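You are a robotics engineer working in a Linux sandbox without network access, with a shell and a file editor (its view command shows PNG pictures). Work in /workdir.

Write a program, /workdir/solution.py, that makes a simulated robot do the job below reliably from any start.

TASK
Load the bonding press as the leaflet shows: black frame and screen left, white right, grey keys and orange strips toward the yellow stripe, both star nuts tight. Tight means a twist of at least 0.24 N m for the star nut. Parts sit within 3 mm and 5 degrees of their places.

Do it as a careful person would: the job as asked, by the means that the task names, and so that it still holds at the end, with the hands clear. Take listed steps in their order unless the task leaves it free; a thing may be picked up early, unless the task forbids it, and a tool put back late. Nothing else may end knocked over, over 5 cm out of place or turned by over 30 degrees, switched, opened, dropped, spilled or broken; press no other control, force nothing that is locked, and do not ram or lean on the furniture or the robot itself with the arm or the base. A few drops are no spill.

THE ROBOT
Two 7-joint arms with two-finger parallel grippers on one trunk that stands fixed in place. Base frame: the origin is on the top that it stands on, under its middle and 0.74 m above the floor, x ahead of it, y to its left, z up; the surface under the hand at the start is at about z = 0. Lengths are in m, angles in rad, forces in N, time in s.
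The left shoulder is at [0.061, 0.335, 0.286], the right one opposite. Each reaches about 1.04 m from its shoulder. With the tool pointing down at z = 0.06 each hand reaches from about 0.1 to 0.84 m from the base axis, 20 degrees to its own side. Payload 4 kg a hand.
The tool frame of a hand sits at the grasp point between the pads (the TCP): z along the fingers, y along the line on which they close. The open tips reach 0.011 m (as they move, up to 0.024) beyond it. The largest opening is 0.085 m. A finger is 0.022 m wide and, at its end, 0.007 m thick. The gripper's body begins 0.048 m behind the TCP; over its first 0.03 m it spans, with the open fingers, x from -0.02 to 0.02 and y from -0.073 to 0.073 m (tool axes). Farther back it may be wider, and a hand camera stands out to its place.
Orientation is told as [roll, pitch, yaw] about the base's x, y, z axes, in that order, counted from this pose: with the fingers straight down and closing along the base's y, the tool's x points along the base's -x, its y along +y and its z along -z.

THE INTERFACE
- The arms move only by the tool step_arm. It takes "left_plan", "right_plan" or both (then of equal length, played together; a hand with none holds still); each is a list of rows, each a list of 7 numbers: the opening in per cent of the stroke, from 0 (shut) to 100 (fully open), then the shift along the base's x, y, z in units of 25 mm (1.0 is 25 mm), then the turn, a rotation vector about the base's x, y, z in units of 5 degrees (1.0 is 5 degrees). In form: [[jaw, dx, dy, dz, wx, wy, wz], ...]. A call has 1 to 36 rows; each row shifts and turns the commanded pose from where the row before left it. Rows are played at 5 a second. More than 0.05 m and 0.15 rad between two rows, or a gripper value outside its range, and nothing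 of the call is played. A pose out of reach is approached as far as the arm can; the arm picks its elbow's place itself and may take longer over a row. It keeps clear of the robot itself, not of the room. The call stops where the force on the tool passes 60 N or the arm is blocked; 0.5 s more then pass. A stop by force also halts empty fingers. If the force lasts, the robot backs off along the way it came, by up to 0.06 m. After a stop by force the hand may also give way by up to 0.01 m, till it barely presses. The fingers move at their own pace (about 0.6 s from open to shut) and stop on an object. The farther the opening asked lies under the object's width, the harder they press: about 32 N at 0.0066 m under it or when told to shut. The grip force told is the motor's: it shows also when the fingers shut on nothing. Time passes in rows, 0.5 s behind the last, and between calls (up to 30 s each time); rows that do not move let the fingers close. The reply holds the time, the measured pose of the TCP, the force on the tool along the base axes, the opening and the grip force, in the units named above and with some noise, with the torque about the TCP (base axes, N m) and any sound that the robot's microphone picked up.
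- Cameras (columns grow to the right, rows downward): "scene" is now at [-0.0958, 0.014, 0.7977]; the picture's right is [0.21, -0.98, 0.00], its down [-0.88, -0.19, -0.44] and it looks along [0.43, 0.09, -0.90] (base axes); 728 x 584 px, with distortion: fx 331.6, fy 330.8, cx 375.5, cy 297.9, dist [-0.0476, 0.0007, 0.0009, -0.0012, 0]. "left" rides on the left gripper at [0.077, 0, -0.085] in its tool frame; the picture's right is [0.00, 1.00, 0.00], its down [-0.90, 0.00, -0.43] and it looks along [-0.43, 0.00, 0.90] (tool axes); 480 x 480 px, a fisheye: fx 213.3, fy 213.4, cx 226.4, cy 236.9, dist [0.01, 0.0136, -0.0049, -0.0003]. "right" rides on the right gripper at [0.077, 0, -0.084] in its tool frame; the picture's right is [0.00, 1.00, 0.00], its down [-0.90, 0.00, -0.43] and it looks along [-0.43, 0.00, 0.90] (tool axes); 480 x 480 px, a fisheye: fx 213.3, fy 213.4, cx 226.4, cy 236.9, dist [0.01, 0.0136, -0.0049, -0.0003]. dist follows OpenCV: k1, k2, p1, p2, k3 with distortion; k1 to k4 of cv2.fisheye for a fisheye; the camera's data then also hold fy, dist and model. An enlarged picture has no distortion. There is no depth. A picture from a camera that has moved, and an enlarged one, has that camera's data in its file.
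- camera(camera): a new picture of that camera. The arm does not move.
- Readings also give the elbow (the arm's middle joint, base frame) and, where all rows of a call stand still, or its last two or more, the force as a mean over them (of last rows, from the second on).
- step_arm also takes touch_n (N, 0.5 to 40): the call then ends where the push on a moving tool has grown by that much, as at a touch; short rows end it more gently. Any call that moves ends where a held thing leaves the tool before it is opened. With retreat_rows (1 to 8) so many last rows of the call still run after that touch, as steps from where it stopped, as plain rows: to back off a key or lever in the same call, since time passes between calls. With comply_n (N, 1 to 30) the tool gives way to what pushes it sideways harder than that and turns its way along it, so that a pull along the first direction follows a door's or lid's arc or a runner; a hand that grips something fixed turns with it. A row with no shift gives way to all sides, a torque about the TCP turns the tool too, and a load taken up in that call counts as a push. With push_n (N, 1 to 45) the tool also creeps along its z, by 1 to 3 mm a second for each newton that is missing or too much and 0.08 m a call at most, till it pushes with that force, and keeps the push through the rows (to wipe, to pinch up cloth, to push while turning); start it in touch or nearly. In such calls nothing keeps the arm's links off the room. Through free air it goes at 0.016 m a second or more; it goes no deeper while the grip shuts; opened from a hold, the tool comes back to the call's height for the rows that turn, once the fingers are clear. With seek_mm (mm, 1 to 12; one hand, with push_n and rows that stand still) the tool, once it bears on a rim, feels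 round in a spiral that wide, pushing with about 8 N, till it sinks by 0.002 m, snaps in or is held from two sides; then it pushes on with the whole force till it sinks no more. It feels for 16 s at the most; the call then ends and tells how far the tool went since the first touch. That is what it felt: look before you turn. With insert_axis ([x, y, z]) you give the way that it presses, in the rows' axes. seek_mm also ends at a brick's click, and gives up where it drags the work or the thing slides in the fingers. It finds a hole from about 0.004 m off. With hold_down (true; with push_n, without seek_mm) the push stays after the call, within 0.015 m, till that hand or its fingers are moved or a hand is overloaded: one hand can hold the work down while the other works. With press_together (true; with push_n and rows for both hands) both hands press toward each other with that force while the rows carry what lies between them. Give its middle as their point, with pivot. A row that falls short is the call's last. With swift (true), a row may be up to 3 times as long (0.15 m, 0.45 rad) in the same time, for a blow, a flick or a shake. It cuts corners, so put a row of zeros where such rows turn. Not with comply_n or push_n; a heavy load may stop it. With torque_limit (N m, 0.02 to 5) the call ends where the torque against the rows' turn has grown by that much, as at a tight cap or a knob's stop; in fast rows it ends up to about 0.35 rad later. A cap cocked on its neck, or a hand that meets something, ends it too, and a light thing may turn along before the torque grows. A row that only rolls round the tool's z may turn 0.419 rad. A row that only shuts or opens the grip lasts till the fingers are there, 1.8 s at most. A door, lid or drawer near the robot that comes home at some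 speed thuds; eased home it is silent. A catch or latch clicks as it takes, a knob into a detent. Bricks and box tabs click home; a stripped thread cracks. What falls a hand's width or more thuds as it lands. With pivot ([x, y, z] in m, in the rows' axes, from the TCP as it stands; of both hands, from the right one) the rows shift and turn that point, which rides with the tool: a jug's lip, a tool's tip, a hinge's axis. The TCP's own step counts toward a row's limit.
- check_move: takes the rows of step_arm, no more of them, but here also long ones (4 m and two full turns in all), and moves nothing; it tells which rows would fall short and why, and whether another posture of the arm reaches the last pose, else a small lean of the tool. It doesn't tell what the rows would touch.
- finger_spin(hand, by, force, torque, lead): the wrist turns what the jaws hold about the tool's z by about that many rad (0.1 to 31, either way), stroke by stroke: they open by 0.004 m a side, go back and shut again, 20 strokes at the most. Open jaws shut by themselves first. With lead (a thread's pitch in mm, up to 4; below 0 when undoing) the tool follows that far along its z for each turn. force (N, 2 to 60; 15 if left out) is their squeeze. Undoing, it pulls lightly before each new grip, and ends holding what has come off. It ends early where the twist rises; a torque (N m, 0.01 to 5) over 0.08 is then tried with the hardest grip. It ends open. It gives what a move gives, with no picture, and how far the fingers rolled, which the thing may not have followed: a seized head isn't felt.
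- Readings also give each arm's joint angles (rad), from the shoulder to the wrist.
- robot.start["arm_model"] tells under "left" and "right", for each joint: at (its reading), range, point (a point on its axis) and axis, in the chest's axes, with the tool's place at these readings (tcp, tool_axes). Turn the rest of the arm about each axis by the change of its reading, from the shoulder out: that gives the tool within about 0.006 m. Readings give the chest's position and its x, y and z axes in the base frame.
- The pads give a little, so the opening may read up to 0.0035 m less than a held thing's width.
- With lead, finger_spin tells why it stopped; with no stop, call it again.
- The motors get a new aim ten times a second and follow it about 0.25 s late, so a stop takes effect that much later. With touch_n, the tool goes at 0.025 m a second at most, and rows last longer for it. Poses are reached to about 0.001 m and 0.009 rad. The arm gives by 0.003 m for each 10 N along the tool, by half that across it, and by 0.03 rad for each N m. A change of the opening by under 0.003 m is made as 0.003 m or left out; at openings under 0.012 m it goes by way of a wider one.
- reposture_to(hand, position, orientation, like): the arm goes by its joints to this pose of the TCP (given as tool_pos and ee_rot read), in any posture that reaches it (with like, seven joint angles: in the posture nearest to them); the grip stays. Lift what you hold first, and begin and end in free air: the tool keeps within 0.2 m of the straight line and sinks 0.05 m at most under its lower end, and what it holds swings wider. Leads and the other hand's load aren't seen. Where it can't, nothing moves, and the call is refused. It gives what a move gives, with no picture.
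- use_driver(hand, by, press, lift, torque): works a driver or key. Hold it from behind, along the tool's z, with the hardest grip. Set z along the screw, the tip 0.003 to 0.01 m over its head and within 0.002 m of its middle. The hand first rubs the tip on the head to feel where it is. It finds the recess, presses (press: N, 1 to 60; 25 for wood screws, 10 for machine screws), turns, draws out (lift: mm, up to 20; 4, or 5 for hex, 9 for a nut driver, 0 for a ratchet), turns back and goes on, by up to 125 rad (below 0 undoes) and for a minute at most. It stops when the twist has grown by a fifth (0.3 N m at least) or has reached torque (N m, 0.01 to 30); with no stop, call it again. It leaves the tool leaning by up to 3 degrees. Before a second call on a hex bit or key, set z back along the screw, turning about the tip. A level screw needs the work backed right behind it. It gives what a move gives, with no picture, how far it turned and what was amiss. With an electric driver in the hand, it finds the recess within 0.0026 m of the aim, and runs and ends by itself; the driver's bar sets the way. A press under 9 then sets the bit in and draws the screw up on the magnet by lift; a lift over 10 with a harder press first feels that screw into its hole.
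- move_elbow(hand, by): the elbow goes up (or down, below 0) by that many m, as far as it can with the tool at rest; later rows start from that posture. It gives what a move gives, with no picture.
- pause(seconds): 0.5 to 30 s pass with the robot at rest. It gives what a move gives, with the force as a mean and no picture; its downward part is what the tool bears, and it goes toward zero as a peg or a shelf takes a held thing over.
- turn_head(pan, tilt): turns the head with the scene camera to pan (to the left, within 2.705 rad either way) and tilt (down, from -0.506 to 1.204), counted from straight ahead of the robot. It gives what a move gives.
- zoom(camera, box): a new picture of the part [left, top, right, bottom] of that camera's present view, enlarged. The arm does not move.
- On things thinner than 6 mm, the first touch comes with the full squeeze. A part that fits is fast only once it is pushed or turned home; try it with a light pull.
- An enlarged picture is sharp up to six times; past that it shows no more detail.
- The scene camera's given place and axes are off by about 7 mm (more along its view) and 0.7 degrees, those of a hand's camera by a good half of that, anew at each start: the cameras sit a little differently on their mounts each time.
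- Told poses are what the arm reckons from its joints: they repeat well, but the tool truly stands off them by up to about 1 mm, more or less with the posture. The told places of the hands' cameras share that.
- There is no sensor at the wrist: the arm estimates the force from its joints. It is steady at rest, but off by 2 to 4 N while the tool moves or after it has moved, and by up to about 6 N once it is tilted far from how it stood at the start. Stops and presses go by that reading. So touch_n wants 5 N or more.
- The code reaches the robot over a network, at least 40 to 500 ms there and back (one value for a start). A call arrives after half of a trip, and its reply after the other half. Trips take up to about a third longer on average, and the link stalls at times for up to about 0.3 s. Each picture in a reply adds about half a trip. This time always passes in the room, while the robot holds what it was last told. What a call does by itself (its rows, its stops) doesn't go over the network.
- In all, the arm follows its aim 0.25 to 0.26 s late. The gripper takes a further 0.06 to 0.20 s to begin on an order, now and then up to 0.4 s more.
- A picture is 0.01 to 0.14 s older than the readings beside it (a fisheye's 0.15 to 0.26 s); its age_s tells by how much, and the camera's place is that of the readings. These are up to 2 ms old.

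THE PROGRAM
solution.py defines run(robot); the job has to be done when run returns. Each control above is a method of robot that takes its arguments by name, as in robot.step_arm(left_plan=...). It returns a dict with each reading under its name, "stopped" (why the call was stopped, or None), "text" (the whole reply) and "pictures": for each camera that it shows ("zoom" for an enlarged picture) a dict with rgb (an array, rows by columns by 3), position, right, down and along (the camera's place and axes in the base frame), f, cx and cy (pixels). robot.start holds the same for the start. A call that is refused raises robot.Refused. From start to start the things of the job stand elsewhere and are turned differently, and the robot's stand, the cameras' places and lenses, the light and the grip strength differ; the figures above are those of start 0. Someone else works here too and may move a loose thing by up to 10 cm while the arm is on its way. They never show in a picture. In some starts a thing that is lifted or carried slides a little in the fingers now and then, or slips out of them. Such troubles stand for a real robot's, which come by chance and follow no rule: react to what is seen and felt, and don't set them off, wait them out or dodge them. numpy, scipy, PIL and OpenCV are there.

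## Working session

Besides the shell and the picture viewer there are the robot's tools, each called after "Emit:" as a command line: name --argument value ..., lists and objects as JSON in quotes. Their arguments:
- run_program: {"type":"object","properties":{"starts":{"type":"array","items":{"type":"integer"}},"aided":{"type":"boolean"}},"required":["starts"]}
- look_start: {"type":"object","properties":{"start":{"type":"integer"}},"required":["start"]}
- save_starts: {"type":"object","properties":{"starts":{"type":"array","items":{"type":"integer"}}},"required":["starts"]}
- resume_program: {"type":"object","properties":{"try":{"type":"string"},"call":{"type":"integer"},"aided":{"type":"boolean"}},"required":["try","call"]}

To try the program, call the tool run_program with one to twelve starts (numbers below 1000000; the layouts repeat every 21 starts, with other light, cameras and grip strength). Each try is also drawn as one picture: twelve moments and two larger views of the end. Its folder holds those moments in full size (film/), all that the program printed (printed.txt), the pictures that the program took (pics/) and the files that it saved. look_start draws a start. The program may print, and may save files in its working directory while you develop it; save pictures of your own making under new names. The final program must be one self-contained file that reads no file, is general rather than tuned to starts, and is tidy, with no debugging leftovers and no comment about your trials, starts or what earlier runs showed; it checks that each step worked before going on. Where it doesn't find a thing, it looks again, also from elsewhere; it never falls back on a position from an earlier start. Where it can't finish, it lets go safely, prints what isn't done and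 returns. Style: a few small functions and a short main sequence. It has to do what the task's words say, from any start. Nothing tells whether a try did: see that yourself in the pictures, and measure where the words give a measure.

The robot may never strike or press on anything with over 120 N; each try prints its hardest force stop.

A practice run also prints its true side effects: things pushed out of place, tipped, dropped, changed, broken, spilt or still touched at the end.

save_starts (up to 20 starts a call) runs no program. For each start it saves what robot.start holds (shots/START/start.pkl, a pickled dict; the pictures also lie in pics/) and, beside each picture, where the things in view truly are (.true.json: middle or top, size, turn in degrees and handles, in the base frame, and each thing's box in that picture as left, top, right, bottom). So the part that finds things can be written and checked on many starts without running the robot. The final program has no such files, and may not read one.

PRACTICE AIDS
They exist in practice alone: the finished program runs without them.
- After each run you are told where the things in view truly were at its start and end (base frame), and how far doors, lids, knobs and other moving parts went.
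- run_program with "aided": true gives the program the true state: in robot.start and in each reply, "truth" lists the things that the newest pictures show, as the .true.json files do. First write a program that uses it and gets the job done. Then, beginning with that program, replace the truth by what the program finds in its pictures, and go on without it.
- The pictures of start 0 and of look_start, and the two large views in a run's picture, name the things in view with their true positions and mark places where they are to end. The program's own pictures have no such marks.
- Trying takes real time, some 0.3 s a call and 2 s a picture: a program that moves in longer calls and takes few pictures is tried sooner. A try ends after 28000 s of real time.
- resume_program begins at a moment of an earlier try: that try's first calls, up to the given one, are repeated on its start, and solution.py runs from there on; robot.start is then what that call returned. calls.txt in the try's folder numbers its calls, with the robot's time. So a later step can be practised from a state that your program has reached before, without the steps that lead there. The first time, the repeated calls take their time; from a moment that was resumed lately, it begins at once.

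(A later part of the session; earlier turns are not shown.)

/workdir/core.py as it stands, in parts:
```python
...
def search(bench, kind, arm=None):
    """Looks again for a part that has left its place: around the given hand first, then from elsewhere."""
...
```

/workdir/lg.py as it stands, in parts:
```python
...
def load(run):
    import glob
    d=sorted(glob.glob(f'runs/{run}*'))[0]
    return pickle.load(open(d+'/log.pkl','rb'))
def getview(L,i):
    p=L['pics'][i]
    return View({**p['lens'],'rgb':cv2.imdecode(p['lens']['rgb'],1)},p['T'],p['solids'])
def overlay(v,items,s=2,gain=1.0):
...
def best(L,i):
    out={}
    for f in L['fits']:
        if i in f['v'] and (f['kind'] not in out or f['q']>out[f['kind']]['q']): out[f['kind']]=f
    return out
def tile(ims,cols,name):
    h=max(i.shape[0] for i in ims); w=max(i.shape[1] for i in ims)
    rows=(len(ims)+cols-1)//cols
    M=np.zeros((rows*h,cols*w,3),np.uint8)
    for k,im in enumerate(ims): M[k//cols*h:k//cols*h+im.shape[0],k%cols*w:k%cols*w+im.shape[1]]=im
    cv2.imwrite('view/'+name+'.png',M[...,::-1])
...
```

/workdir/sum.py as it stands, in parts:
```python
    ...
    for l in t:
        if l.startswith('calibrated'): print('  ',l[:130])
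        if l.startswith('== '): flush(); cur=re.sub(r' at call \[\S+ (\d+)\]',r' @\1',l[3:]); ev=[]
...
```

Emit:
run_program --starts '[5,6,10,11,12,14,15,17,18]' --aided true

```text
start 5: the program ran to its end; ended at 1292 s after 614 calls; force stops 0; side effects: none; picture: runs/020_start5/film.png
truly, at the start (base frame, m): alignment mould middle [0.179, 0.524, 0.014], turned -146.0 degrees; black phone frame middle [0.215, 0.259, 0.017], turned -90.0 degrees; black front screen middle [0.36, 0.354, 0.016], turned 90.0 degrees; silicone pad middle [0.219, -0.162, 0.017], turned -101.0 degrees; pressure block middle [0.446, -0.073, 0.01], turned -9.0 degrees; alignment mould middle [0.251, -0.442, 0.014], turned -42.0 degrees; white phone frame middle [0.214, 0.353, 0.017], turned 90.0 degrees; white front screen middle [0.361, 0.26, 0.016], turned -90.0 degrees; silicone pad middle [0.202, -0.254, 0.017], turned -101.0 degrees; pressure block middle [0.428, -0.245, 0.01], turned -101.0 degrees; bridge bar middle [0.372, 0.057, 0.006], turned -88.0 degrees; star nut middle [0.455, 0.508, 0.01], turned 151.0 degrees; star nut middle [0.37, -0.367, 0.01], turned -73.0 degrees; ribbed screen rest middle [0.284, 0.307, 0.007], turned -90.0 degrees; ribbed mat rest middle [0.211, -0.208, 0.007], turned -101.0 degrees; press leaflet middle [0.612, 0.063, 0.133], turned -93.0 degrees
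truly, at the end (base frame, m): alignment mould middle [0.258, 0.102, 0.03], turned 90.0 degrees; black phone frame middle [0.258, 0.102, 0.027], turned -90.0 degrees; black front screen middle [0.258, 0.102, 0.031], turned -90.0 degrees; silicone pad middle [0.259, 0.102, 0.035], turned -90.0 degrees; pressure block middle [0.258, 0.102, 0.048], turned 90.0 degrees; alignment mould middle [0.258, -0.002, 0.03], turned -90.0 degrees; white phone frame middle [0.258, -0.002, 0.027], turned -90.0 degrees; white front screen middle [0.258, -0.002, 0.031], turned -90.0 degrees; silicone pad middle [0.259, -0.001, 0.035], turned -90.0 degrees; pressure block middle [0.259, -0.002, 0.048], turned -90.0 degrees; bridge bar middle [0.258, 0.05, 0.064], turned -90.0 degrees; star nut middle [0.258, 0.172, 0.08], turned 47.0 degrees; star nut middle [0.258, -0.072, 0.08], turned -75.0 degrees; ribbed screen rest middle [0.284, 0.307, 0.007], turned -90.0 degrees; ribbed mat rest middle [0.211, -0.208, 0.007], turned -101.0 degrees; sealed ampelvo carton middle [0.619, 0.49, 0.051], turned -88.0 degrees
4] [0.13, 0.25, 0.05] the twist at the wrist rose to the torque asked for
      jaws 0: width 34.4 squeeze 42.2 z 102.5 F [-0.9, -0.6, 0.1] tq before 0.09
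      jaws 48: width 48.0 squeeze 0.2 z 102.2 F [-0.7, 2.8, -1.4] tq before 0.57
      jaws 0: width 35.2 squeeze 41.4 z 102.3 F [-0.6, 2.4, -0.4] tq before 0.05
      jaws 48: width 48.0 squeeze 0.1 z 102.0 F [-1.4, 0.1, -0.8] tq before 0.61
 [604] resists -> True q=0.76/15 #149 truth [258 -72  80] -75.0 t0 [35.2, 35.2, 35.2, 35.3, 35.3, 16.0, 15.9, 15.9, 15.9, 14.8, 14.9, 14.7, 14.8]
      jaws 42: width 42.0 squeeze 0.0 z 101.9 F [-1.5, 0.1, -0.8] tq before 0.01
 [609] look_at <nut [ 258.26  -72.45   69.84 -165.12    0.01   -0.  ]> -> view q=0.90/1 #150 truth [258 -72  80] -75.0 t0
 [611] sight -> [259.07  50.29   0.37  -0.3    0.01   0.  ] q=0.80/1 #150
 [611] inspect -> seated truth [258 -72  80] -75.0 t0 lies [-0.17 -0.34 -0.52 15.19 -0.01 -0.  ]
The press is loaded and both nuts are tight.
END [1291.7, 614] real 628 s cpu 38

start 6: the program ran to its end; ended at 1364 s after 660 calls; force stops 0; side effects: none; picture: runs/020_start6/film.png
truly, at the start (base frame, m): alignment mould middle [0.176, 0.649, 0.014], turned 106.0 degrees; black phone frame middle [0.213, 0.385, 0.017], turned -88.0 degrees; black front screen middle [0.356, 0.484, 0.016], turned 92.0 degrees; silicone pad middle [0.197, -0.099, 0.017], turned -103.0 degrees; pressure block middle [0.347, -0.082, 0.01], turned -92.0 degrees; alignment mould middle [0.249, -0.365, 0.014], turned -161.0 degrees; white phone frame middle [0.21, 0.479, 0.017], turned 92.0 degrees; white front screen middle [0.359, 0.39, 0.016], turned -88.0 degrees; silicone pad middle [0.177, -0.19, 0.017], turned -103.0 degrees; pressure block middle [0.368, -0.217, 0.01], turned -89.0 degrees; bridge bar middle [0.37, 0.145, 0.006], turned -92.0 degrees; star nut middle [0.398, 0.641, 0.01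], turned -101.0 degrees; star nut middle [0.436, -0.309, 0.01], turned -4.0 degrees; ribbed screen rest middle [0.282, 0.434, 0.007], turned -88.0 degrees; sealed ampelvo carton middle [0.611, 0.46, 0.051], turned -92.0 degrees; press leaflet middle [0.61, 0.17, 0.133], turned -93.0 degrees
truly, at the end (base frame, m): alignment mould middle [0.258, 0.202, 0.03], turned 90.0 degrees; black phone frame middle [0.258, 0.202, 0.027], turned -90.0 degrees; black front screen middle [0.258, 0.202, 0.031], turned -90.0 degrees; silicone pad middle [0.258, 0.203, 0.035], turned -90.0 degrees; pressure block middle [0.257, 0.202, 0.048], turned -90.0 degrees; alignment mould middle [0.258, 0.098, 0.03], turned -90.0 degrees; white phone frame middle [0.258, 0.098, 0.027], turned -90.0 degrees; white front screen middle [0.258, 0.098, 0.031], turned -90.0 degrees; silicone pad middle [0.259, 0.099, 0.035], turned -90.0 degrees; pressure block middle [0.259, 0.099, 0.048], turned -90.0 degrees; bridge bar middle [0.258, 0.151, 0.064], turned -90.0 degrees; star nut middle [0.258, 0.272, 0.08], turned 177.0 degrees; star nut middle [0.258, 0.028, 0.08], turned -3.0 degrees; ribbed screen rest middle [0.282, 0.434, 0.007], turned -88.0 degrees; ribbed mat rest middle [0.187, -0.145, 0.007], turned -103.0 degrees; sealed cragfil carton middle [0.617, -0.285, 0.052], turned -93.0 degrees
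272, 0.1032] [1.543, 0.585, 0.702, 1.948, -0.527, 0.799, -2.99] [-0.05, -0.05, -0.05] None
   SPIN [1338.7, 643] 8.308 5 [0.2579, 0.0276, 0.1023] [1.223, 0.518, 0.229, 1.932, -0.178, 0.716, -1.655] [0.09, 0.16, 0.01] the twist at the wrist rose to the torque asked for
      jaws 0: width 34.6 squeeze 33.1 z 102.7 F [0.1, -0.2, -0.1] tq before 0.25
      jaws 48: width 48.0 squeeze 0.2 z 102.3 F [-0.2, 0.2, -0.8] tq before 0.52
 [651] resists -> True q=0.85/10 #163 truth [258  28  80] -3.0 t0 [31.3, 31.3, 31.3, 31.3, 31.3, 27.8, 27.8, 27.8, 27.8]
      jaws 42: width 41.9 squeeze 0.0 z 102.4 F [0.0, 0.3, -1.0] tq before -0.04
 [656] look_at <nut [258.01  26.84  69.85  87.81  -0.01  -0.02]> -> view q=0.93/1 #164 truth [258  28  80] -3.0 t0
 [658] sight -> [257.36 149.89   0.58   0.34   0.    -0.01] q=0.80/1 #164
 [658] inspect -> seated truth [258  28  80] -3.0 t0 lies [-0.1  -0.66 -0.75 27.47 -0.03  0.01]
The press is loaded and both nuts are tight.
END [1363.6, 660] real 647 s cpu 35

start 10: the program ran to its end; ended at 1227 s after 622 calls; force stops 0; side effects: none; picture: runs/020_start10/film.png
truly, at the start (base frame, m): alignment mould middle [0.259, 0.528, 0.014], turned -149.0 degrees; black phone frame middle [0.251, 0.275, 0.017], turned -92.0 degrees; black front screen middle [0.4, 0.363, 0.016], turned 88.0 degrees; silicone pad middle [0.206, -0.176, 0.017], turned -85.0 degrees; pressure block middle [0.372, -0.19, 0.01], turned -97.0 degrees; alignment mould middle [0.396, -0.407, 0.014], turned -83.0 degrees; white phone frame middle [0.254, 0.369, 0.017], turned 88.0 degrees; white front screen middle [0.396, 0.269, 0.016], turned -92.0 degrees; silicone pad middle [0.213, -0.27, 0.017], turned -85.0 degrees; pressure block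 middle [0.437, -0.3, 0.01], turned 97.0 degrees; bridge bar middle [0.434, 0.032, 0.006], turned -90.0 degrees; star nut middle [0.463, 0.507, 0.01], turned 87.0 degrees; star nut middle [0.22, -0.452, 0.01], turned -141.0 degrees; sealed cragfil carton middle [0.621, -0.255, 0.052], turned -89.0 degrees; sealed cragfil carton middle [0.617, -0.385, 0.052], turned -93.0 degrees; press leaflet middle [0.606, 0.041, 0.133], turned -88.0 degrees
truly, at the end (base frame, m): alignment mould middle [0.258, 0.102, 0.03], turned 90.0 degrees; black phone frame middle [0.258, 0.102, 0.027], turned -90.0 degrees; black front screen middle [0.258, 0.102, 0.031], turned -90.0 degrees; silicone pad middle [0.259, 0.103, 0.035], turned -90.0 degrees; pressure block middle [0.259, 0.102, 0.048], turned -90.0 degrees; alignment mould middle [0.258, -0.002, 0.03], turned -90.0 degrees; white phone frame middle [0.258, -0.003, 0.027], turned -90.0 degrees; white front screen middle [0.258, -0.002, 0.031], turned -90.0 degrees; silicone pad middle [0.259, -0.002, 0.035], turned -90.0 degrees; pressure block middle [0.259, -0.002, 0.048], turned 90.0 degrees; bridge bar middle [0.259, 0.051, 0.064], turned -90.0 degrees; star nut middle [0.258, 0.172, 0.08], turned 3.0 degrees; star nut middle [0.258, -0.072, 0.08], turned -125.0 degrees; ribbed screen rest middle [0.322, 0.319, 0.007], turned -92.0 degrees; ribbed mat rest middle [0.209, -0.223, 0.007], turned -85.0 degrees; sealed cragfil carton middle [0.617, -0.385, 0.052], turned -93.0 degrees
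4, 2.21, -0.291, 0.581, -1.342] [-0.43, 0.17, 0.1] the twist at the wrist rose to the torque asked for
      jaws 0: width 34.8 squeeze 31.9 z 98.9 F [-1.4, 1.8, 1.3] tq before 0.12
      jaws 48: width 48.1 squeeze 0.1 z 98.8 F [-0.7, -0.2, -1.7] tq before 0.25
      jaws 0: width 35.1 squeeze 31.7 z 98.9 F [-1.2, -0.3, 0.4] tq before 0.04
      jaws 48: width 48.1 squeeze 0.0 z 98.7 F [0.7, -0.2, 0.5] tq before 0.47
 [612] resists -> True q=0.80/15 #160 truth [258 -72  80] -125.0 t0 [32.1, 32.1, 32.1, 24.9, 24.9, 24.9, 24.9, 24.5, 24.5, 24.4]
      jaws 42: width 42.1 squeeze 0.0 z 98.8 F [0.8, -0.2, 0.5] tq before 0.0
 [617] look_at <nut [256.36 -71.08  69.96  84.4    0.    -0.02]> -> view q=0.77/2 #161 truth [258 -72  80] -125.0 t0
 [619] sight -> [257.72  50.95  -0.34  -0.37   0.    -0.  ] q=0.85/1 #161
 [619] inspect -> seated truth [258 -72  80] -125.0 t0 lies [-0.57  0.36  0.3  24.77 -0.02 -0.01]
The press is loaded and both nuts are tight.
END [1227.4, 622] real 601 s cpu 42

start 11: the program ran to its end; ended at 1892 s after 1320 calls; force stops 0; side effects: none; picture: runs/020_start11/film.png
truly, at the start (base frame, m): alignment mould middle [0.257, 0.474, 0.014], turned -113.0 degrees; black phone frame middle [0.229, 0.152, 0.017], turned -91.0 degrees; black front screen middle [0.377, 0.242, 0.016], turned 89.0 degrees; silicone pad middle [0.233, -0.278, 0.017], turned -92.0 degrees; pressure block middle [0.388, -0.263, 0.01], turned -90.0 degrees; alignment mould middle [0.147, -0.538, 0.014], turned 152.0 degrees; white phone frame middle [0.231, 0.246, 0.017], turned 89.0 degrees; white front screen middle [0.375, 0.148, 0.016], turned -91.0 degrees; silicone pad middle [0.229, -0.372, 0.017], turned -92.0 degrees; pressure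 block middle [0.387, -0.424, 0.01], turned 165.0 degrees; bridge bar middle [0.405, -0.075, 0.006], turned -93.0 degrees; star nut middle [0.191, 0.352, 0.01], turned 15.0 degrees; star nut middle [0.482, -0.484, 0.01], turned 41.0 degrees; sealed cragfil carton middle [0.621, -0.355, 0.052], turned -89.0 degrees; sealed cragfil carton middle [0.617, -0.485, 0.052], turned -92.0 degrees; press leaflet middle [0.592, -0.056, 0.133], turned -88.0 degrees
truly, at the end (base frame, m): alignment mould middle [0.258, 0.002, 0.03], turned -90.0 degrees; black phone frame middle [0.258, 0.002, 0.027], turned -90.0 degrees; black front screen middle [0.259, 0.002, 0.031], turned -90.0 degrees; silicone pad middle [0.259, 0.001, 0.035], turned -90.0 degrees; pressure block middle [0.259, 0.001, 0.048], turned -90.0 degrees; alignment mould middle [0.258, -0.102, 0.03], turned -90.0 degrees; white phone frame middle [0.259, -0.102, 0.027], turned -90.0 degrees; white front screen middle [0.259, -0.102, 0.031], turned -90.0 degrees; silicone pad middle [0.259, -0.101, 0.035], turned -90.0 degrees; pressure block middle [0.259, -0.102, 0.048], turned -90.0 degrees; bridge bar middle [0.259, -0.05, 0.064], turned -90.0 degrees; star nut middle [0.363, 0.053, 0.01], turned 117.0 degrees; star nut middle [0.482, -0.484, 0.01], turned 41.0 degrees; ribbed mat rest middle [0.231, -0.325, 0.007], turned -92.0 degrees; ribbed screen rest middle [0.3, 0.197, 0.007], turned -91.0 degrees; sealed cragfil carton middle [0.617, -0.485, 0.052], turned -92.0 degrees
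    -0.01]> -> <left cost 40 grip [  0.     0.    30.35 180.    -0.     0.  ] to [  0.  122.4  70.   -0. ]>
 [1175] look_at <nut [362.55  54.33   0.    27.23   0.     0.  ]> -> None q=0.34/54 #427 truth [363  53  10] 117.0 t180
 [1175] approach -> gone
 [1245] detect left nut -> [[362.28  54.06  -7.01  27.21   0.    -0.01]] q=0.63/79 #459
 [1245] search nut -> <nut [362.28  54.06  -7.01  27.21   0.    -0.01]>
 [1245] route <nut [362.28  54.06  -7.01  27.21   0.    -0.01]> -> <left cost 41 grip [  0.     0.    30.32 180.    -0.     0.  ] to [  0.  122.4  70.   -0. ]>
 [1249] look_at <nut [362.28  54.06   0.    27.21   0.     0.  ]> -> None q=0.34/54 #460 truth [363  53  10] 117.0 t180
 [1249] approach -> gone
 [1319] detect left nut -> [[362.64  54.03  -7.56  27.19   0.01  -0.01]] q=0.64/79 #492
 [1319] search nut -> <nut [362.64  54.03  -7.56  27.19   0.01  -0.01]>
Stopped: the nut can't be brought to its place. Not done: nut (left), nut (right)
END [1891.6, 1320] real 1198 s cpu 354

start 12: the program ran to its end; ended at 1240 s after 618 calls; force stops 0; side effects: none; picture: runs/020_start12/film.png
truly, at the start (base frame, m): alignment mould middle [0.138, 0.588, 0.014], turned -168.0 degrees; black phone frame middle [0.238, 0.356, 0.017], turned -91.0 degrees; black front screen middle [0.385, 0.447, 0.016], turned 89.0 degrees; silicone pad middle [0.209, -0.067, 0.017], turned -91.0 degrees; pressure block middle [0.37, -0.059, 0.01], turned -92.0 degrees; alignment mould middle [0.235, -0.387, 0.014], turned -176.0 degrees; white phone frame middle [0.239, 0.449, 0.017], turned 89.0 degrees; white front screen middle [0.384, 0.353, 0.016], turned -91.0 degrees; silicone pad middle [0.208, -0.161, 0.017], turned -91.0 degrees; pressure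 block middle [0.375, -0.178, 0.01], turned -162.0 degrees; bridge bar middle [0.408, 0.126, 0.006], turned -85.0 degrees; star nut middle [0.478, 0.564, 0.01], turned -82.0 degrees; star nut middle [0.452, -0.306, 0.01], turned -126.0 degrees; sealed ampelvo carton middle [0.611, 0.46, 0.051], turned -92.0 degrees; press leaflet middle [0.598, 0.129, 0.133], turned -89.0 degrees; ribbed mat rest middle [0.209, -0.114, 0.007], turned -91.0 degrees
truly, at the end (base frame, m): alignment mould middle [0.258, 0.202, 0.03], turned 90.0 degrees; black phone frame middle [0.258, 0.202, 0.027], turned -90.0 degrees; black front screen middle [0.259, 0.202, 0.031], turned -90.0 degrees; silicone pad middle [0.258, 0.202, 0.035], turned -90.0 degrees; pressure block middle [0.258, 0.201, 0.048], turned -90.0 degrees; alignment mould middle [0.258, 0.098, 0.03], turned -90.0 degrees; white phone frame middle [0.258, 0.098, 0.027], turned -90.0 degrees; white front screen middle [0.258, 0.098, 0.031], turned -90.0 degrees; silicone pad middle [0.259, 0.098, 0.035], turned -90.0 degrees; pressure block middle [0.259, 0.098, 0.048], turned -90.0 degrees; bridge bar middle [0.258, 0.151, 0.064], turned -90.0 degrees; star nut middle [0.258, 0.272, 0.08], turned -126.0 degrees; star nut middle [0.258, 0.028, 0.08], turned -127.0 degrees; ribbed screen rest middle [0.309, 0.401, 0.007], turned -91.0 degrees; ribbed mat rest middle [0.209, -0.114, 0.007], turned -91.0 degrees; sealed cragfil carton middle [0.617, -0.285, 0.052], turned -93.0 degrees
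N [1152.7, 600] 12.566 5 [0.258, 0.0282, 0.0999] [1.532, 0.586, 0.688, 1.955, -0.538, 0.785, -2.991] [-0.04, -0.03, -0.02] None
   SPIN [1216.6, 601] 9.739 6 [0.2589, 0.0282, 0.0969] [1.019, 0.527, -0.038, 1.927, 0.0, 0.691, -0.902] [-0.03, -0.26, -0.02] the twist at the wrist rose to the torque asked for
      jaws 0: width 35.2 squeeze 37.9 z 97.1 F [0.1, -0.7, 0.6] tq before 0.02
      jaws 48: width 47.6 squeeze 0.2 z 96.5 F [1.3, 0.8, 1.1] tq before 0.33
 [609] resists -> True q=0.64/10 #158 truth [258  28  80] -127.0 t0 [22.9, 22.9, 22.9]
      jaws 42: width 41.7 squeeze 0.0 z 96.4 F [1.4, 0.8, 1.0] tq before 0.07
 [614] look_at <nut [257.02  28.11  69.06 142.66   0.01   0.01]> -> view q=0.78/2 #159 truth [258  28  80] -127.0 t0
 [616] sight -> [257.71 150.73  -0.26  -0.04  -0.01  -0.01] q=0.75/1 #159
 [616] inspect -> seated truth [258  28  80] -127.0 t0 lies [-0.6  -0.23 -0.69 22.7   0.   -0.01]
The press is loaded and both nuts are tight.
END [1239.6, 618] real 616 s cpu 45

start 14: the program ran to its end; ended at 1652 s after 954 calls; force stops 0; side effects: none; picture: runs/020_start14/film.png
truly, at the start (base frame, m): alignment mould middle [0.301, 0.563, 0.014], turned 120.0 degrees; black phone frame middle [0.217, 0.265, 0.017], turned -95.0 degrees; black front screen middle [0.37, 0.348, 0.016], turned 85.0 degrees; silicone pad middle [0.243, -0.15, 0.017], turned -100.0 degrees; pressure block middle [0.388, -0.163, 0.01], turned -90.0 degrees; alignment mould middle [0.277, -0.411, 0.014], turned 145.0 degrees; white phone frame middle [0.224, 0.359, 0.017], turned 85.0 degrees; white front screen middle [0.362, 0.254, 0.016], turned -95.0 degrees; silicone pad middle [0.227, -0.243, 0.017], turned -100.0 degrees; pressure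 block middle [0.448, -0.266, 0.01], turned -87.0 degrees; bridge bar middle [0.417, 0.049, 0.006], turned -86.0 degrees; star nut middle [0.462, 0.448, 0.01], turned -114.0 degrees; star nut middle [0.414, -0.397, 0.01], turned 8.0 degrees; press leaflet middle [0.574, 0.043, 0.133], turned -92.0 degrees; sealed cragfil carton middle [0.621, -0.255, 0.052], turned -89.0 degrees; ribbed mat rest middle [0.235, -0.196, 0.007], turned -100.0 degrees
truly, at the end (base frame, m): alignment mould middle [0.258, 0.102, 0.03], turned 89.0 degrees; black phone frame middle [0.258, 0.102, 0.027], turned -91.0 degrees; black front screen middle [0.3, 0.168, 0.033], turned 137.0 degrees; silicone pad middle [0.243, -0.15, 0.017], turned -100.0 degrees; pressure block middle [0.388, -0.163, 0.01], turned -90.0 degrees; alignment mould middle [0.258, -0.002, 0.03], turned 90.0 degrees; white phone frame middle [0.259, -0.001, 0.027], turned -90.0 degrees; white front screen middle [0.354, 0.254, 0.016], turned -99.0 degrees; silicone pad middle [0.227, -0.243, 0.017], turned -100.0 degrees; pressure block middle [0.448, -0.266, 0.01], turned -87.0 degrees; bridge bar middle [0.417, 0.049, 0.006], turned -86.0 degrees; star nut middle [0.462, 0.448, 0.01], turned -114.0 degrees; star nut middle [0.414, -0.397, 0.01], turned 8.0 degrees; ribbed screen rest middle [0.29, 0.307, 0.007], turned -95.0 degrees; ribbed mat rest middle [0.235, -0.196, 0.007], turned -100.0 degrees; sealed cragfil carton middle [0.617, -0.385, 0.052], turned -93.0 degrees
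q=0.64/1 #241
 [804] in_hand -> [[   5.09    0.53    6.37    0.09   24.66 -176.17], [view, view]] q=0.64/30 #243
 [804] sight -> [256.9   48.66   0.15   0.01  -0.01   0.01] q=0.64/1 #243
      touch [1378.0, 806] 9 stopped in row 11  of 19 z 0.0297 [-2.6, -2.5, 0.3] bear_down
      touch [1387.4, 808] 9 stopped in row 5 ( of 13 z 0.0299 [-1.7, -1.9, 1.0] bear_down
 [808] bear_down -> False short 10.8
 [809] set_in -> False
      touch [1391.4, 810] 9 stopped in row 9 ( of 17 z 0.0299 [-0.8, -0.8, 0.9] carry
      jaws 63: width 62.7 squeeze 0.0 z 29.8 F [-0.7, -1.2, -0.1] tq before 0.04
 [815] look_at <black screen [361.51 251.33  32.45  -7.5   -0.01  -0.48]> -> None q=0.48/54 #245 truth [300 168  33] 137.0 t152
 [815] inspect -> gone truth [300 168  33] 137.0 t152
Stopped: the black screen wasn't found. Not done: black screen (left), white screen (right), pad (left), pad (right), block (left), block (right), bar (across), nut (left), nut (right)
END [1651.7, 954] real 1139 s cpu 249

start 15: the program ran to its end; ended at 1335 s after 571 calls; force stops 0; side effects: none; picture: runs/020_start15/film.png
truly, at the start (base frame, m): alignment mould middle [0.212, 0.514, 0.014], turned -102.0 degrees; black phone frame middle [0.23, 0.257, 0.017], turned -87.0 degrees; black front screen middle [0.371, 0.358, 0.016], turned 93.0 degrees; silicone pad middle [0.209, -0.162, 0.017], turned -104.0 degrees; pressure block middle [0.374, -0.174, 0.01], turned -89.0 degrees; alignment mould middle [0.251, -0.404, 0.014], turned -94.0 degrees; white phone frame middle [0.225, 0.35, 0.017], turned 93.0 degrees; white front screen middle [0.376, 0.264, 0.016], turned -87.0 degrees; silicone pad middle [0.186, -0.254, 0.017], turned -104.0 degrees; pressure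 block middle [0.434, -0.295, 0.01], turned -83.0 degrees; bridge bar middle [0.428, 0.037, 0.006], turned -88.0 degrees; star nut middle [0.362, 0.493, 0.01], turned -12.0 degrees; star nut middle [0.411, -0.403, 0.01], turned 71.0 degrees; press leaflet middle [0.574, 0.058, 0.133], turned -92.0 degrees; sealed cragfil carton middle [0.621, -0.255, 0.052], turned -89.0 degrees; ribbed screen rest middle [0.297, 0.307, 0.007], turned -87.0 degrees
truly, at the end (base frame, m): alignment mould middle [0.258, 0.102, 0.03], turned -90.0 degrees; black phone frame middle [0.258, 0.102, 0.027], turned -90.0 degrees; black front screen middle [0.258, 0.102, 0.031], turned -90.0 degrees; silicone pad middle [0.259, 0.102, 0.035], turned -90.0 degrees; pressure block middle [0.259, 0.101, 0.048], turned -90.0 degrees; alignment mould middle [0.258, -0.002, 0.03], turned -90.0 degrees; white phone frame middle [0.259, -0.002, 0.027], turned -90.0 degrees; white front screen middle [0.259, -0.002, 0.031], turned -90.0 degrees; silicone pad middle [0.259, -0.001, 0.035], turned -90.0 degrees; pressure block middle [0.259, -0.002, 0.048], turned -90.0 degrees; bridge bar middle [0.259, 0.049, 0.064], turned -90.0 degrees; star nut middle [0.258, 0.172, 0.08], turned -123.0 degrees; star nut middle [0.258, -0.072, 0.08], turned 117.0 degrees; ribbed screen rest middle [0.297, 0.307, 0.007], turned -87.0 degrees; ribbed mat rest middle [0.198, -0.208, 0.007], turned -104.0 degrees; sealed cragfil carton middle [0.617, -0.385, 0.052], turned -92.0 degrees
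.2583, -0.0712, 0.1047] [1.627, 0.489, 0.934, 2.224, -0.606, 0.686, -3.07] [0.27, -0.14, -0.14] None
   SPIN [1303.6, 553] 11.449 6 [0.2572, -0.0716, 0.1021] [1.196, 0.382, 0.339, 2.211, -0.197, 0.569, -1.534] [0.11, 0.03, 0.17] the twist at the wrist rose to the torque asked for
      jaws 0: width 35.2 squeeze 33.3 z 102.5 F [2.4, -3.0, 1.6] tq before 0.17
      jaws 48: width 48.0 squeeze 0.0 z 102.3 F [1.1, -1.2, 0.3] tq before 0.58
 [561] resists -> True q=0.75/10 #143 truth [258 -72  80] 117.0 t0 [27.6, 27.6, 27.7, 26.5, 26.6, 26.5]
      jaws 42: width 41.9 squeeze 0.1 z 102.3 F [1.0, -1.1, 0.4] tq before 0.07
 [566] look_at <nut [ 258.12  -72.     70.2  -153.57   -0.01    0.01]> -> view q=0.85/2 #144 truth [258 -72  80] 117.0 t0
 [568] sight -> [258.17  50.61   0.25   0.03   0.02  -0.01] q=0.75/1 #144
 [568] inspect -> seated truth [258 -72  80] 117.0 t0 lies [-0.13 -0.22 -0.08 26.4  -0.01 -0.01]
The press is loaded and both nuts are tight.
END [1334.6, 571] real 615 s cpu 35

start 17: the program ran to its end; ended at 1433 s after 617 calls; force stops 0; side effects: none; picture: runs/020_start17/film.png
truly, at the start (base frame, m): alignment mould middle [0.178, 0.583, 0.014], turned -34.0 degrees; black phone frame middle [0.264, 0.35, 0.017], turned -90.0 degrees; black front screen middle [0.41, 0.444, 0.016], turned 90.0 degrees; silicone pad middle [0.211, -0.055, 0.017], turned -99.0 degrees; pressure block middle [0.392, -0.072, 0.01], turned -85.0 degrees; alignment mould middle [0.32, -0.353, 0.014], turned 127.0 degrees; white phone frame middle [0.264, 0.444, 0.017], turned 90.0 degrees; white front screen middle [0.41, 0.35, 0.016], turned -90.0 degrees; silicone pad middle [0.196, -0.147, 0.017], turned -99.0 degrees; pressure block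 middle [0.397, -0.153, 0.01], turned -90.0 degrees; bridge bar middle [0.367, 0.118, 0.006], turned -92.0 degrees; star nut middle [0.298, 0.546, 0.01], turned 147.0 degrees; star nut middle [0.447, -0.235, 0.01], turned -171.0 degrees; sealed ampelvo carton middle [0.611, 0.46, 0.051], turned -92.0 degrees; press leaflet middle [0.614, 0.127, 0.133], turned -91.0 degrees; ribbed mat rest middle [0.203, -0.101, 0.007], turned -99.0 degrees
truly, at the end (base frame, m): alignment mould middle [0.258, 0.202, 0.03], turned -90.0 degrees; black phone frame middle [0.259, 0.202, 0.027], turned -90.0 degrees; black front screen middle [0.258, 0.202, 0.031], turned -90.0 degrees; silicone pad middle [0.259, 0.202, 0.035], turned -90.0 degrees; pressure block middle [0.259, 0.203, 0.048], turned -90.0 degrees; alignment mould middle [0.258, 0.098, 0.03], turned -90.0 degrees; white phone frame middle [0.258, 0.099, 0.027], turned -90.0 degrees; white front screen middle [0.258, 0.099, 0.031], turned -90.0 degrees; silicone pad middle [0.259, 0.099, 0.035], turned -90.0 degrees; pressure block middle [0.259, 0.099, 0.048], turned -90.0 degrees; bridge bar middle [0.258, 0.151, 0.064], turned -90.0 degrees; star nut middle [0.258, 0.272, 0.08], turned 58.0 degrees; star nut middle [0.258, 0.028, 0.08], turned 176.0 degrees; ribbed screen rest middle [0.334, 0.397, 0.007], turned -90.0 degrees; sealed cragfil carton middle [0.617, -0.285, 0.052], turned -93.0 degrees; sealed ampelvo carton middle [0.619, 0.59, 0.051], turned -88.0 degrees
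.74] [0.06, 0.43, 0.05] the twist at the wrist rose to the torque asked for
      jaws 0: width 34.8 squeeze 30.6 z 101.7 F [4.0, -3.1, 0.3] tq before -0.16
      jaws 48: width 48.0 squeeze 0.1 z 101.5 F [1.2, -0.9, 0.5] tq before 0.12
      jaws 0: width 35.2 squeeze 30.3 z 101.5 F [1.0, -1.8, 2.3] tq before -0.27
      jaws 48: width 48.0 squeeze 0.0 z 101.3 F [1.3, -1.4, 0.3] tq before 0.23
 [608] resists -> True q=0.77/15 #156 truth [258  28  80] 176.0 t0 [33.6, 33.5, 33.5, 33.5, 33.5, 26.3, 26.3, 26.4, 25.4, 25.5, 25.5, 25.4, 25.4]
      jaws 42: width 42.0 squeeze 0.1 z 101.2 F [1.3, -1.3, 0.3] tq before -0.06
 [613] look_at <nut [ 257.34   28.33   69.21 -154.62    0.01    0.  ]> -> view q=0.79/2 #157 truth [258  28  80] 176.0 t0
 [615] sight -> [257.8  150.86  -0.04  -0.14  -0.     0.  ] q=0.80/1 #157
 [615] inspect -> seated truth [258  28  80] 176.0 t0 lies [-0.16 -0.13 -0.74 25.52 -0.01 -0.  ]
The press is loaded and both nuts are tight.
END [1432.4, 617] real 647 s cpu 42

start 18: the program ran to its end; ended at 1182 s after 584 calls; force stops 0; side effects: none; picture: runs/020_start18/film.png
truly, at the start (base frame, m): alignment mould middle [0.29, 0.359, 0.014], turned -7.0 degrees; black phone frame middle [0.163, 0.094, 0.017], turned -92.0 degrees; black front screen middle [0.313, 0.182, 0.016], turned 88.0 degrees; silicone pad middle [0.225, -0.358, 0.017], turned -108.0 degrees; pressure block middle [0.388, -0.344, 0.01], turned 86.0 degrees; alignment mould middle [0.278, -0.64, 0.014], turned 37.0 degrees; white phone frame middle [0.167, 0.188, 0.017], turned 88.0 degrees; white front screen middle [0.309, 0.088, 0.016], turned -92.0 degrees; silicone pad middle [0.196, -0.447, 0.017], turned -108.0 degrees; pressure block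 middle [0.417, -0.479, 0.01], turned -179.0 degrees; bridge bar middle [0.385, -0.127, 0.006], turned -82.0 degrees; star nut middle [0.431, 0.179, 0.01], turned 154.0 degrees; star nut middle [0.469, -0.616, 0.01], turned 97.0 degrees; sealed cragfil carton middle [0.621, -0.455, 0.052], turned -89.0 degrees; sealed cragfil carton middle [0.617, -0.585, 0.052], turned -93.0 degrees; press leaflet middle [0.598, -0.142, 0.133], turned -90.0 degrees
truly, at the end (base frame, m): alignment mould middle [0.258, -0.098, 0.03], turned -90.0 degrees; black phone frame middle [0.258, -0.098, 0.027], turned -90.0 degrees; black front screen middle [0.258, -0.098, 0.031], turned -90.0 degrees; silicone pad middle [0.258, -0.098, 0.035], turned -90.0 degrees; pressure block middle [0.259, -0.099, 0.048], turned 90.0 degrees; alignment mould middle [0.258, -0.202, 0.03], turned 90.0 degrees; white phone frame middle [0.258, -0.201, 0.027], turned -90.0 degrees; white front screen middle [0.258, -0.201, 0.031], turned -90.0 degrees; silicone pad middle [0.259, -0.201, 0.035], turned -90.0 degrees; pressure block middle [0.258, -0.202, 0.048], turned -90.0 degrees; bridge bar middle [0.258, -0.151, 0.064], turned -90.0 degrees; star nut middle [0.258, -0.028, 0.08], turned 59.0 degrees; star nut middle [0.258, -0.272, 0.08], turned 118.0 degrees; ribbed screen rest middle [0.235, 0.138, 0.007], turned -92.0 degrees; ribbed mat rest middle [0.211, -0.402, 0.007], turned -108.0 degrees; sealed cragfil carton middle [0.617, -0.585, 0.052], turned -93.0 degrees
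025] [0.977, 1.066, -0.763, 0.995, 0.702, 1.302, 2.721] [-0.35, -0.29, 0.23] None
   SPIN [1159.2, 567] 10.542 6 [0.2568, -0.2725, 0.1026] [1.15, 0.963, -0.267, 1.014, 0.255, 1.183, 0.469] [-0.18, -0.29, 0.1] the twist at the wrist rose to the torque asked for
      jaws 0: width 34.8 squeeze 26.8 z 102.4 F [0.2, 0.7, 1.3] tq before 0.08
      jaws 48: width 47.5 squeeze 0.0 z 102.2 F [-1.6, 2.1, 2.2] tq before 0.47
 [575] resists -> True q=0.73/10 #147 truth [ 258 -272   80] 118.0 t0 [29.5, 29.5, 29.5, 29.6, 28.5, 28.5, 28.5]
      jaws 42: width 41.6 squeeze 0.0 z 102.3 F [-1.7, 2.2, 2.3] tq before 0.02
 [580] look_at <nut [ 257.38 -271.35   69.73  148.57    0.      0.04]> -> view q=0.79/2 #148 truth [ 258 -272   80] 118.0 t0
 [582] sight -> [ 256.32 -149.43    0.19    0.26    0.01   -0.01] q=0.76/1 #148
 [582] inspect -> seated truth [ 258 -272   80] 118.0 t0 lies [ 0.5   0.47 -0.47 28.31  0.03 -0.02]
The press is loaded and both nuts are tight.
END [1182.4, 584] real 576 s cpu 36
```

```bash
cd /workdir; cat > q.sh <<'E'
#!/bin/bash
# only the steps where something unusual happened
python3 sum.py $1 | python3 -c "
import sys,re
for l in sys.stdin:
    l=l.rstrip()
    if l.startswith('###'): print(l[:230]); continue
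    if 'calibrated' in l: continue
    n=l.count('|'); m=re.search(r'@(\d+)',l)
    late='mould 1' in l and int(m[1])>115
    if late or re.search(r'SLIP|GONE|NOGR|NODR|MOVED|!|res-|CRASH|REFUS|STOP|ih0\.[0-4]|la0\.[0-4]',l) or n!=1 and not ('nut' in l and n==2) or ('astray' in l and 'nut' not in l) or not re.search(r't0 \([^)]*\)$',l): print(re.sub(r' +',' ',l)[:${2:-330}])
"
E
chmod +x q.sh; ./q.sh 020
```

```text
### runs/020_start10 ['The press is loaded and both nuts are tight.', 'END [1227.4, 622] real 601 s cpu 42']
 nut 1 @479 |L3/t-0 GONE found@494 |L3/t-0 s0.3 spin spin spin res+ OK [258 172 80] 3.0 t0 (0.1 0.3 -0.0)
### runs/020_start11 ["Stopped: the nut can't be brought to its place. Not done: nut (left), nut (right)", 'END [1891.6, 1320] real 1198 s cpu 354']
 nut 1 @474 |L14/t-35 SLIP@490 found@562 |L38/t-0 la0.59#162 NOGRASP |L38/t-0 GONE found@649 |L41/t-0 GONE found@723 |L41/t-0 GONE found@799 |L41/t-0 GONE found@873 |L39/t-0 GONE found@947 |L41/t-0 GONE found@1021 |L41/t-0 GONE found@1097 |L40/t-0 GONE found@1171 |L40/t-0 GONE found@1245 |L41/t-0 GONE found@1319
### runs/020_start12 ['The press is loaded and both nuts are tight.', 'END [1239.6, 618] real 616 s cpu 45']
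 mould -1 @106 |R13/t-30 ih0.45#38 ih0.52#40 s-0.5 OK [258 98 30] -90.0 t0 (-0.1 0.0 -0.4)
 pad -1 @327 |R17/t-20 MOVED |R13/t-15 s-0.4 OK [259 98 35] -90.0 t0 (-0.1 -0.1 -0.9)
 block -1 @397 |R1/t-0 GONE found@411 |R1/t-0 s0.6 OK [259 98 48] -90.0 t0 (0.1 -0.4 -0.1)
 bar 0 @442 |R0/t-0 s10.9! s-0.7 astray |R0/t-0 OK [258 151 64] -90.0 t0 (1.4 0.0 -0.1)
### runs/020_start14 ["Stopped: the black screen wasn't found. Not done: black screen (left), white screen (right), pad (left), pad (right), block (left), block (right), bar (across), nut (left), nut (right)", 'END [1651.7, 954] r
 mould 1 @77 |L1/t-0 SLIP@89 found@97 |L1/t-0 s0.5 OK [258 102 30] 90.0 t0 (-0.1 -0.3 0.3)
 white frame -1 @193 |L35/t-15 SLIP@208 found@216 |R14/t-0 s0.5 OK [259 -1 27] -90.0 t0 (-0.1 0.5 0.1)
 black screen 1 @248 |L3/t-0 SLIP@263 found@351 |L1/t-0 la0.6#108 la0.56#109 ih0.53#110 ih0.54#112 s13.0! ih0.51#114 ih0.55#116 s6.8! ih0.54#118 ih0.56#120 s13.9! ih0.57#122 ih0.59#124 s12.9! ih0.5#126 ih0.54#128 s13.3! ih0.5#130 ih0.49#132 s14.5! ih0.5#134 ih0.5#136 s11.3! ih0.51#138 ih0.52#140 s11.3! ih0.56#142 ih0.58#144 s12.
### runs/020_start15 ['The press is loaded and both nuts are tight.', 'END [1334.6, 571] real 615 s cpu 35']
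 pad -1 @325 |R29/t-35 s-1.1 astray |R3/t-0 OK [259 -1 35] -90.0 t0 (1.0 0.2 -0.1)
 bar 0 @436 |R7/t-0 s0.1 astray |R0/t-0 OK [259 49 64] -90.0 t0 (0.1 -0.5 0.5)
### runs/020_start17 ['The press is loaded and both nuts are tight.', 'END [1432.4, 617] real 647 s cpu 42']
 pad 1 @296 |R5/t-0 GONE found@309 |R1/t-0 s-0.2 OK [259 202 35] -90.0 t0 (0.7 0.1 -0.2)
 block -1 @405 |R1/t-0 MOVED |R1/t-0 s0.1 OK [259 99 48] -90.0 t0 (0.2 0.3 -0.5)
 bar 0 @445 |R0/t-0/drag |R0/t-0 s-0.5 OK [258 151 64] -90.0 t0 (-0.9 -0.4 -0.5)
### runs/020_start18 ['The press is loaded and both nuts are tight.', 'END [1182.4, 584] real 576 s cpu 36']
### runs/020_start5 ['The press is loaded and both nuts are tight.', 'END [1291.7, 614] real 628 s cpu 38']
 pad -1 @328 |R51/t-25 s-0.7 astray |R4/t-0 OK [259 -1 35] -90.0 t0 (0.3 0.7 -0.5)
 block 1 @374 |R10/t20/drag MOVED |R4/t-0/drag |R10/t-0 s0.4 OK [258 102 48] 90.0 t0 (-0.0 -0.3 0.4)
 bar 0 @464 |L0/t-0/drag |L0/t-0 s0.2 OK [258 50 64] -90.0 t0 (-1.4 -0.2 0.2)
### runs/020_start6 ['The press is loaded and both nuts are tight.', 'END [1363.6, 660] real 647 s cpu 35']
 black screen 1 @203 |L14/t5 SLIP@217 found@225 |R12/t5 s-0.2 OK [258 202 32] -90.0 t1 (-0.3 -0.2 1.6) OK [258 202 31] -90.0 t0 (0.2 -0.5 0.3)
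 white screen -1 @267 |L3/t-0 SLIP@280 found@288 |L3/t-0 SLIP@301 found@309 |R0/t-0 OK [259 99 32] -90.0 t1 (-0.1 0.4 0.1) OK [258 98 31] -90.0 t0 (-0.5 -0.3 0.0)
 pad -1 @363 |R26/t-30 s3.3! s1.0 astray |R4/t-0 OK [259 99 35] -90.0 t0 (1.8 0.8 -0.8)
 bar 0 @489 |R0/t-0/drag |R0/t-0 s-0.8 OK [258 151 64] -90.0 t0 (0.5 -0.0 0.4)
```

```bash
cd /workdir && awk '/== nut 1/,0' runs/020_start11/printed.txt | head -22 | cut -c1-200; awk '/== black screen/,0' runs/020_start14/printed.txt | head -16 | cut -c1-200; python3 - <<'E'
from lg import *
ims=[]
for run,idx in (('020_start11',(161,162,163)),('020_start14',(107,108,110))):
    L=load(run)
    for i in idx:
        v=getview(L,i); b=best(L,i)
        im=overlay(v,[],1.0,1.5)
        im=cv2.resize(im,(600,int(600*im.shape[0]/im.shape[1])))
        cv2.putText(im,f"{run} #{i}",(5,16),0,.45,(255,255,0),1); ims.append(im)
tile(ims,3,'a')
E
```

```text
== nut 1 at call [722.0, 474]
 [474] route <nut [188.4  352.94  -1.2  -15.22  -0.01  -0.  ]> -> <left cost 14 grip [   6.69   11.58   32.41 -120.    -35.      0.  ] to [ 135.   90.    0. -150.]>
 [482] look_at <nut [190.13 351.74   1.1  -15.28   0.01  -0.  ]> -> view q=0.93/1 #127 truth [191 352  10] 15.0 t0
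 [485] look_at <nut [191.19 352.26   2.26 -15.64   0.03  -0.06]> -> view q=0.84/2 #128 truth [191 352  10] 15.0 t0
 [485] approach -> there
      jaws 23: width 35.1 squeeze 25.1 z 34.8 F [-0.8, -3.3, 0.9] tq before -0.09
 [488] grasp -> True
   STOP [757.8, 490] step_arm stopped in row 22 (left hand): the held thing left the tool; the commanded pose is now the measured one
 [490] set_in -> False
      jaws 42: width 42.4 squeeze 0.1 z 133.0 F [0.4, -2.8, 0.8] tq before 0.07
 [562] detect left nut -> [[362.03  54.62  -7.43  27.31   0.    -0.01]] q=0.67/79 #160
 [562] search nut -> <nut [362.03  54.62  -7.43  27.31   0.    -0.01]>
 [562] route <nut [362.03  54.62  -7.43  27.31   0.    -0.01]> -> <left cost 38 grip [ 0.    0.   30.45  0.   -0.    0.  ] to [  0.  122.4  70.   -0. ]>
 [567] look_at <nut [362.6   53.59  -6.11  27.12   0.01   0.01]> -> view q=0.73/54 #161 truth [363  53  10] 117.0 t180
 [570] look_at <nut [363.09  53.74  -6.05  27.21   0.03   0.01]> -> view q=0.59/54 #162 truth [363  53  10] 117.0 t180
 [570] approach -> there
      touch [869.0, 572] 9 stopped in row 7 ( of 12 z 0.0376 [-1.9, 0.4, 0.2] lower
      touch [871.0, 573] 14 stopped in row 6 ( of 9 z 0.0376 [-2.4, 0.1, -0.8] lower
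 [573] grasp -> False
 [573] route <nut [363.09  53.74  -6.05  27.21   0.03   0.01]> -> <left cost 38 grip [  0.     0.    30.32 180.    -0.     0.  ] to [  0.  122.4  70.   -0. ]>
 [579] look_at <nut [363.09  53.74   0.    27.21   0.     0.  ]> -> None q=0.33/54 #163 truth [363  53  10] 117.0 t180
 [579] approach -> gone
== black screen 1 at call [409.0, 248]
 [248] route <black screen [370.5  347.39  15.21 175.5    0.01  -0.  ]> -> <left cost 3 grip [ 0.    0.   19.06  0.   -0.    0.  ] to [ 0.09 51.82 29.   -0.01]>
 [255] look_at <black screen [369.96 347.04  14.58 175.49   0.01  -0.  ]> -> view q=0.94/1 #69 truth [370 348  16] 85.0 t0
 [258] look_at <black screen [369.71 346.88  14.77 175.43   0.03  -0.  ]> -> view q=0.86/1 #70 truth [370 348  16] 85.0 t0
 [258] approach -> there
      jaws 51: width 54.7 squeeze 18.7 z 34.3 F [-1.8, -3.1, 0.8] tq before -0.06
 [261] grasp -> True
   STOP [442.7, 263] step_arm stopped in row 23 (left hand): the held thing left the tool; the commanded pose is now the measured one
 [263] set_in -> False
      jaws 63: width 63.2 squeeze 0.1 z 119.4 F [-2.0, -1.3, 0.6] tq before 0.04
 [351] detect right black screen -> [[367.19 255.46  10.    -4.63  -0.     0.  ]] q=0.68/79 #107
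 [351] search black screen -> <black screen [367.19 255.46  10.    -4.63  -0.     0.  ]>
 [351] route <black screen [367.19 255.46  10.    -4.63  -0.     0.  ]> -> <left cost 1 grip [  0.     0.    19.06 180.    -0.     0.  ] to [ 0.09 51.82 29.   -0.01]>
 [356] look_at <black screen [363.27 254.59   7.11  -4.63  -0.02   0.01]> -> view q=0.60/54 #108 truth [306 167  31] 133.0 t152
 [359] look_at <black screen [362.94 254.54   9.84  -4.57   0.01   0.  ]> -> view q=0.56/54 #109 truth [306 167  31] 133.0 t152
 [359] approach -> there
```

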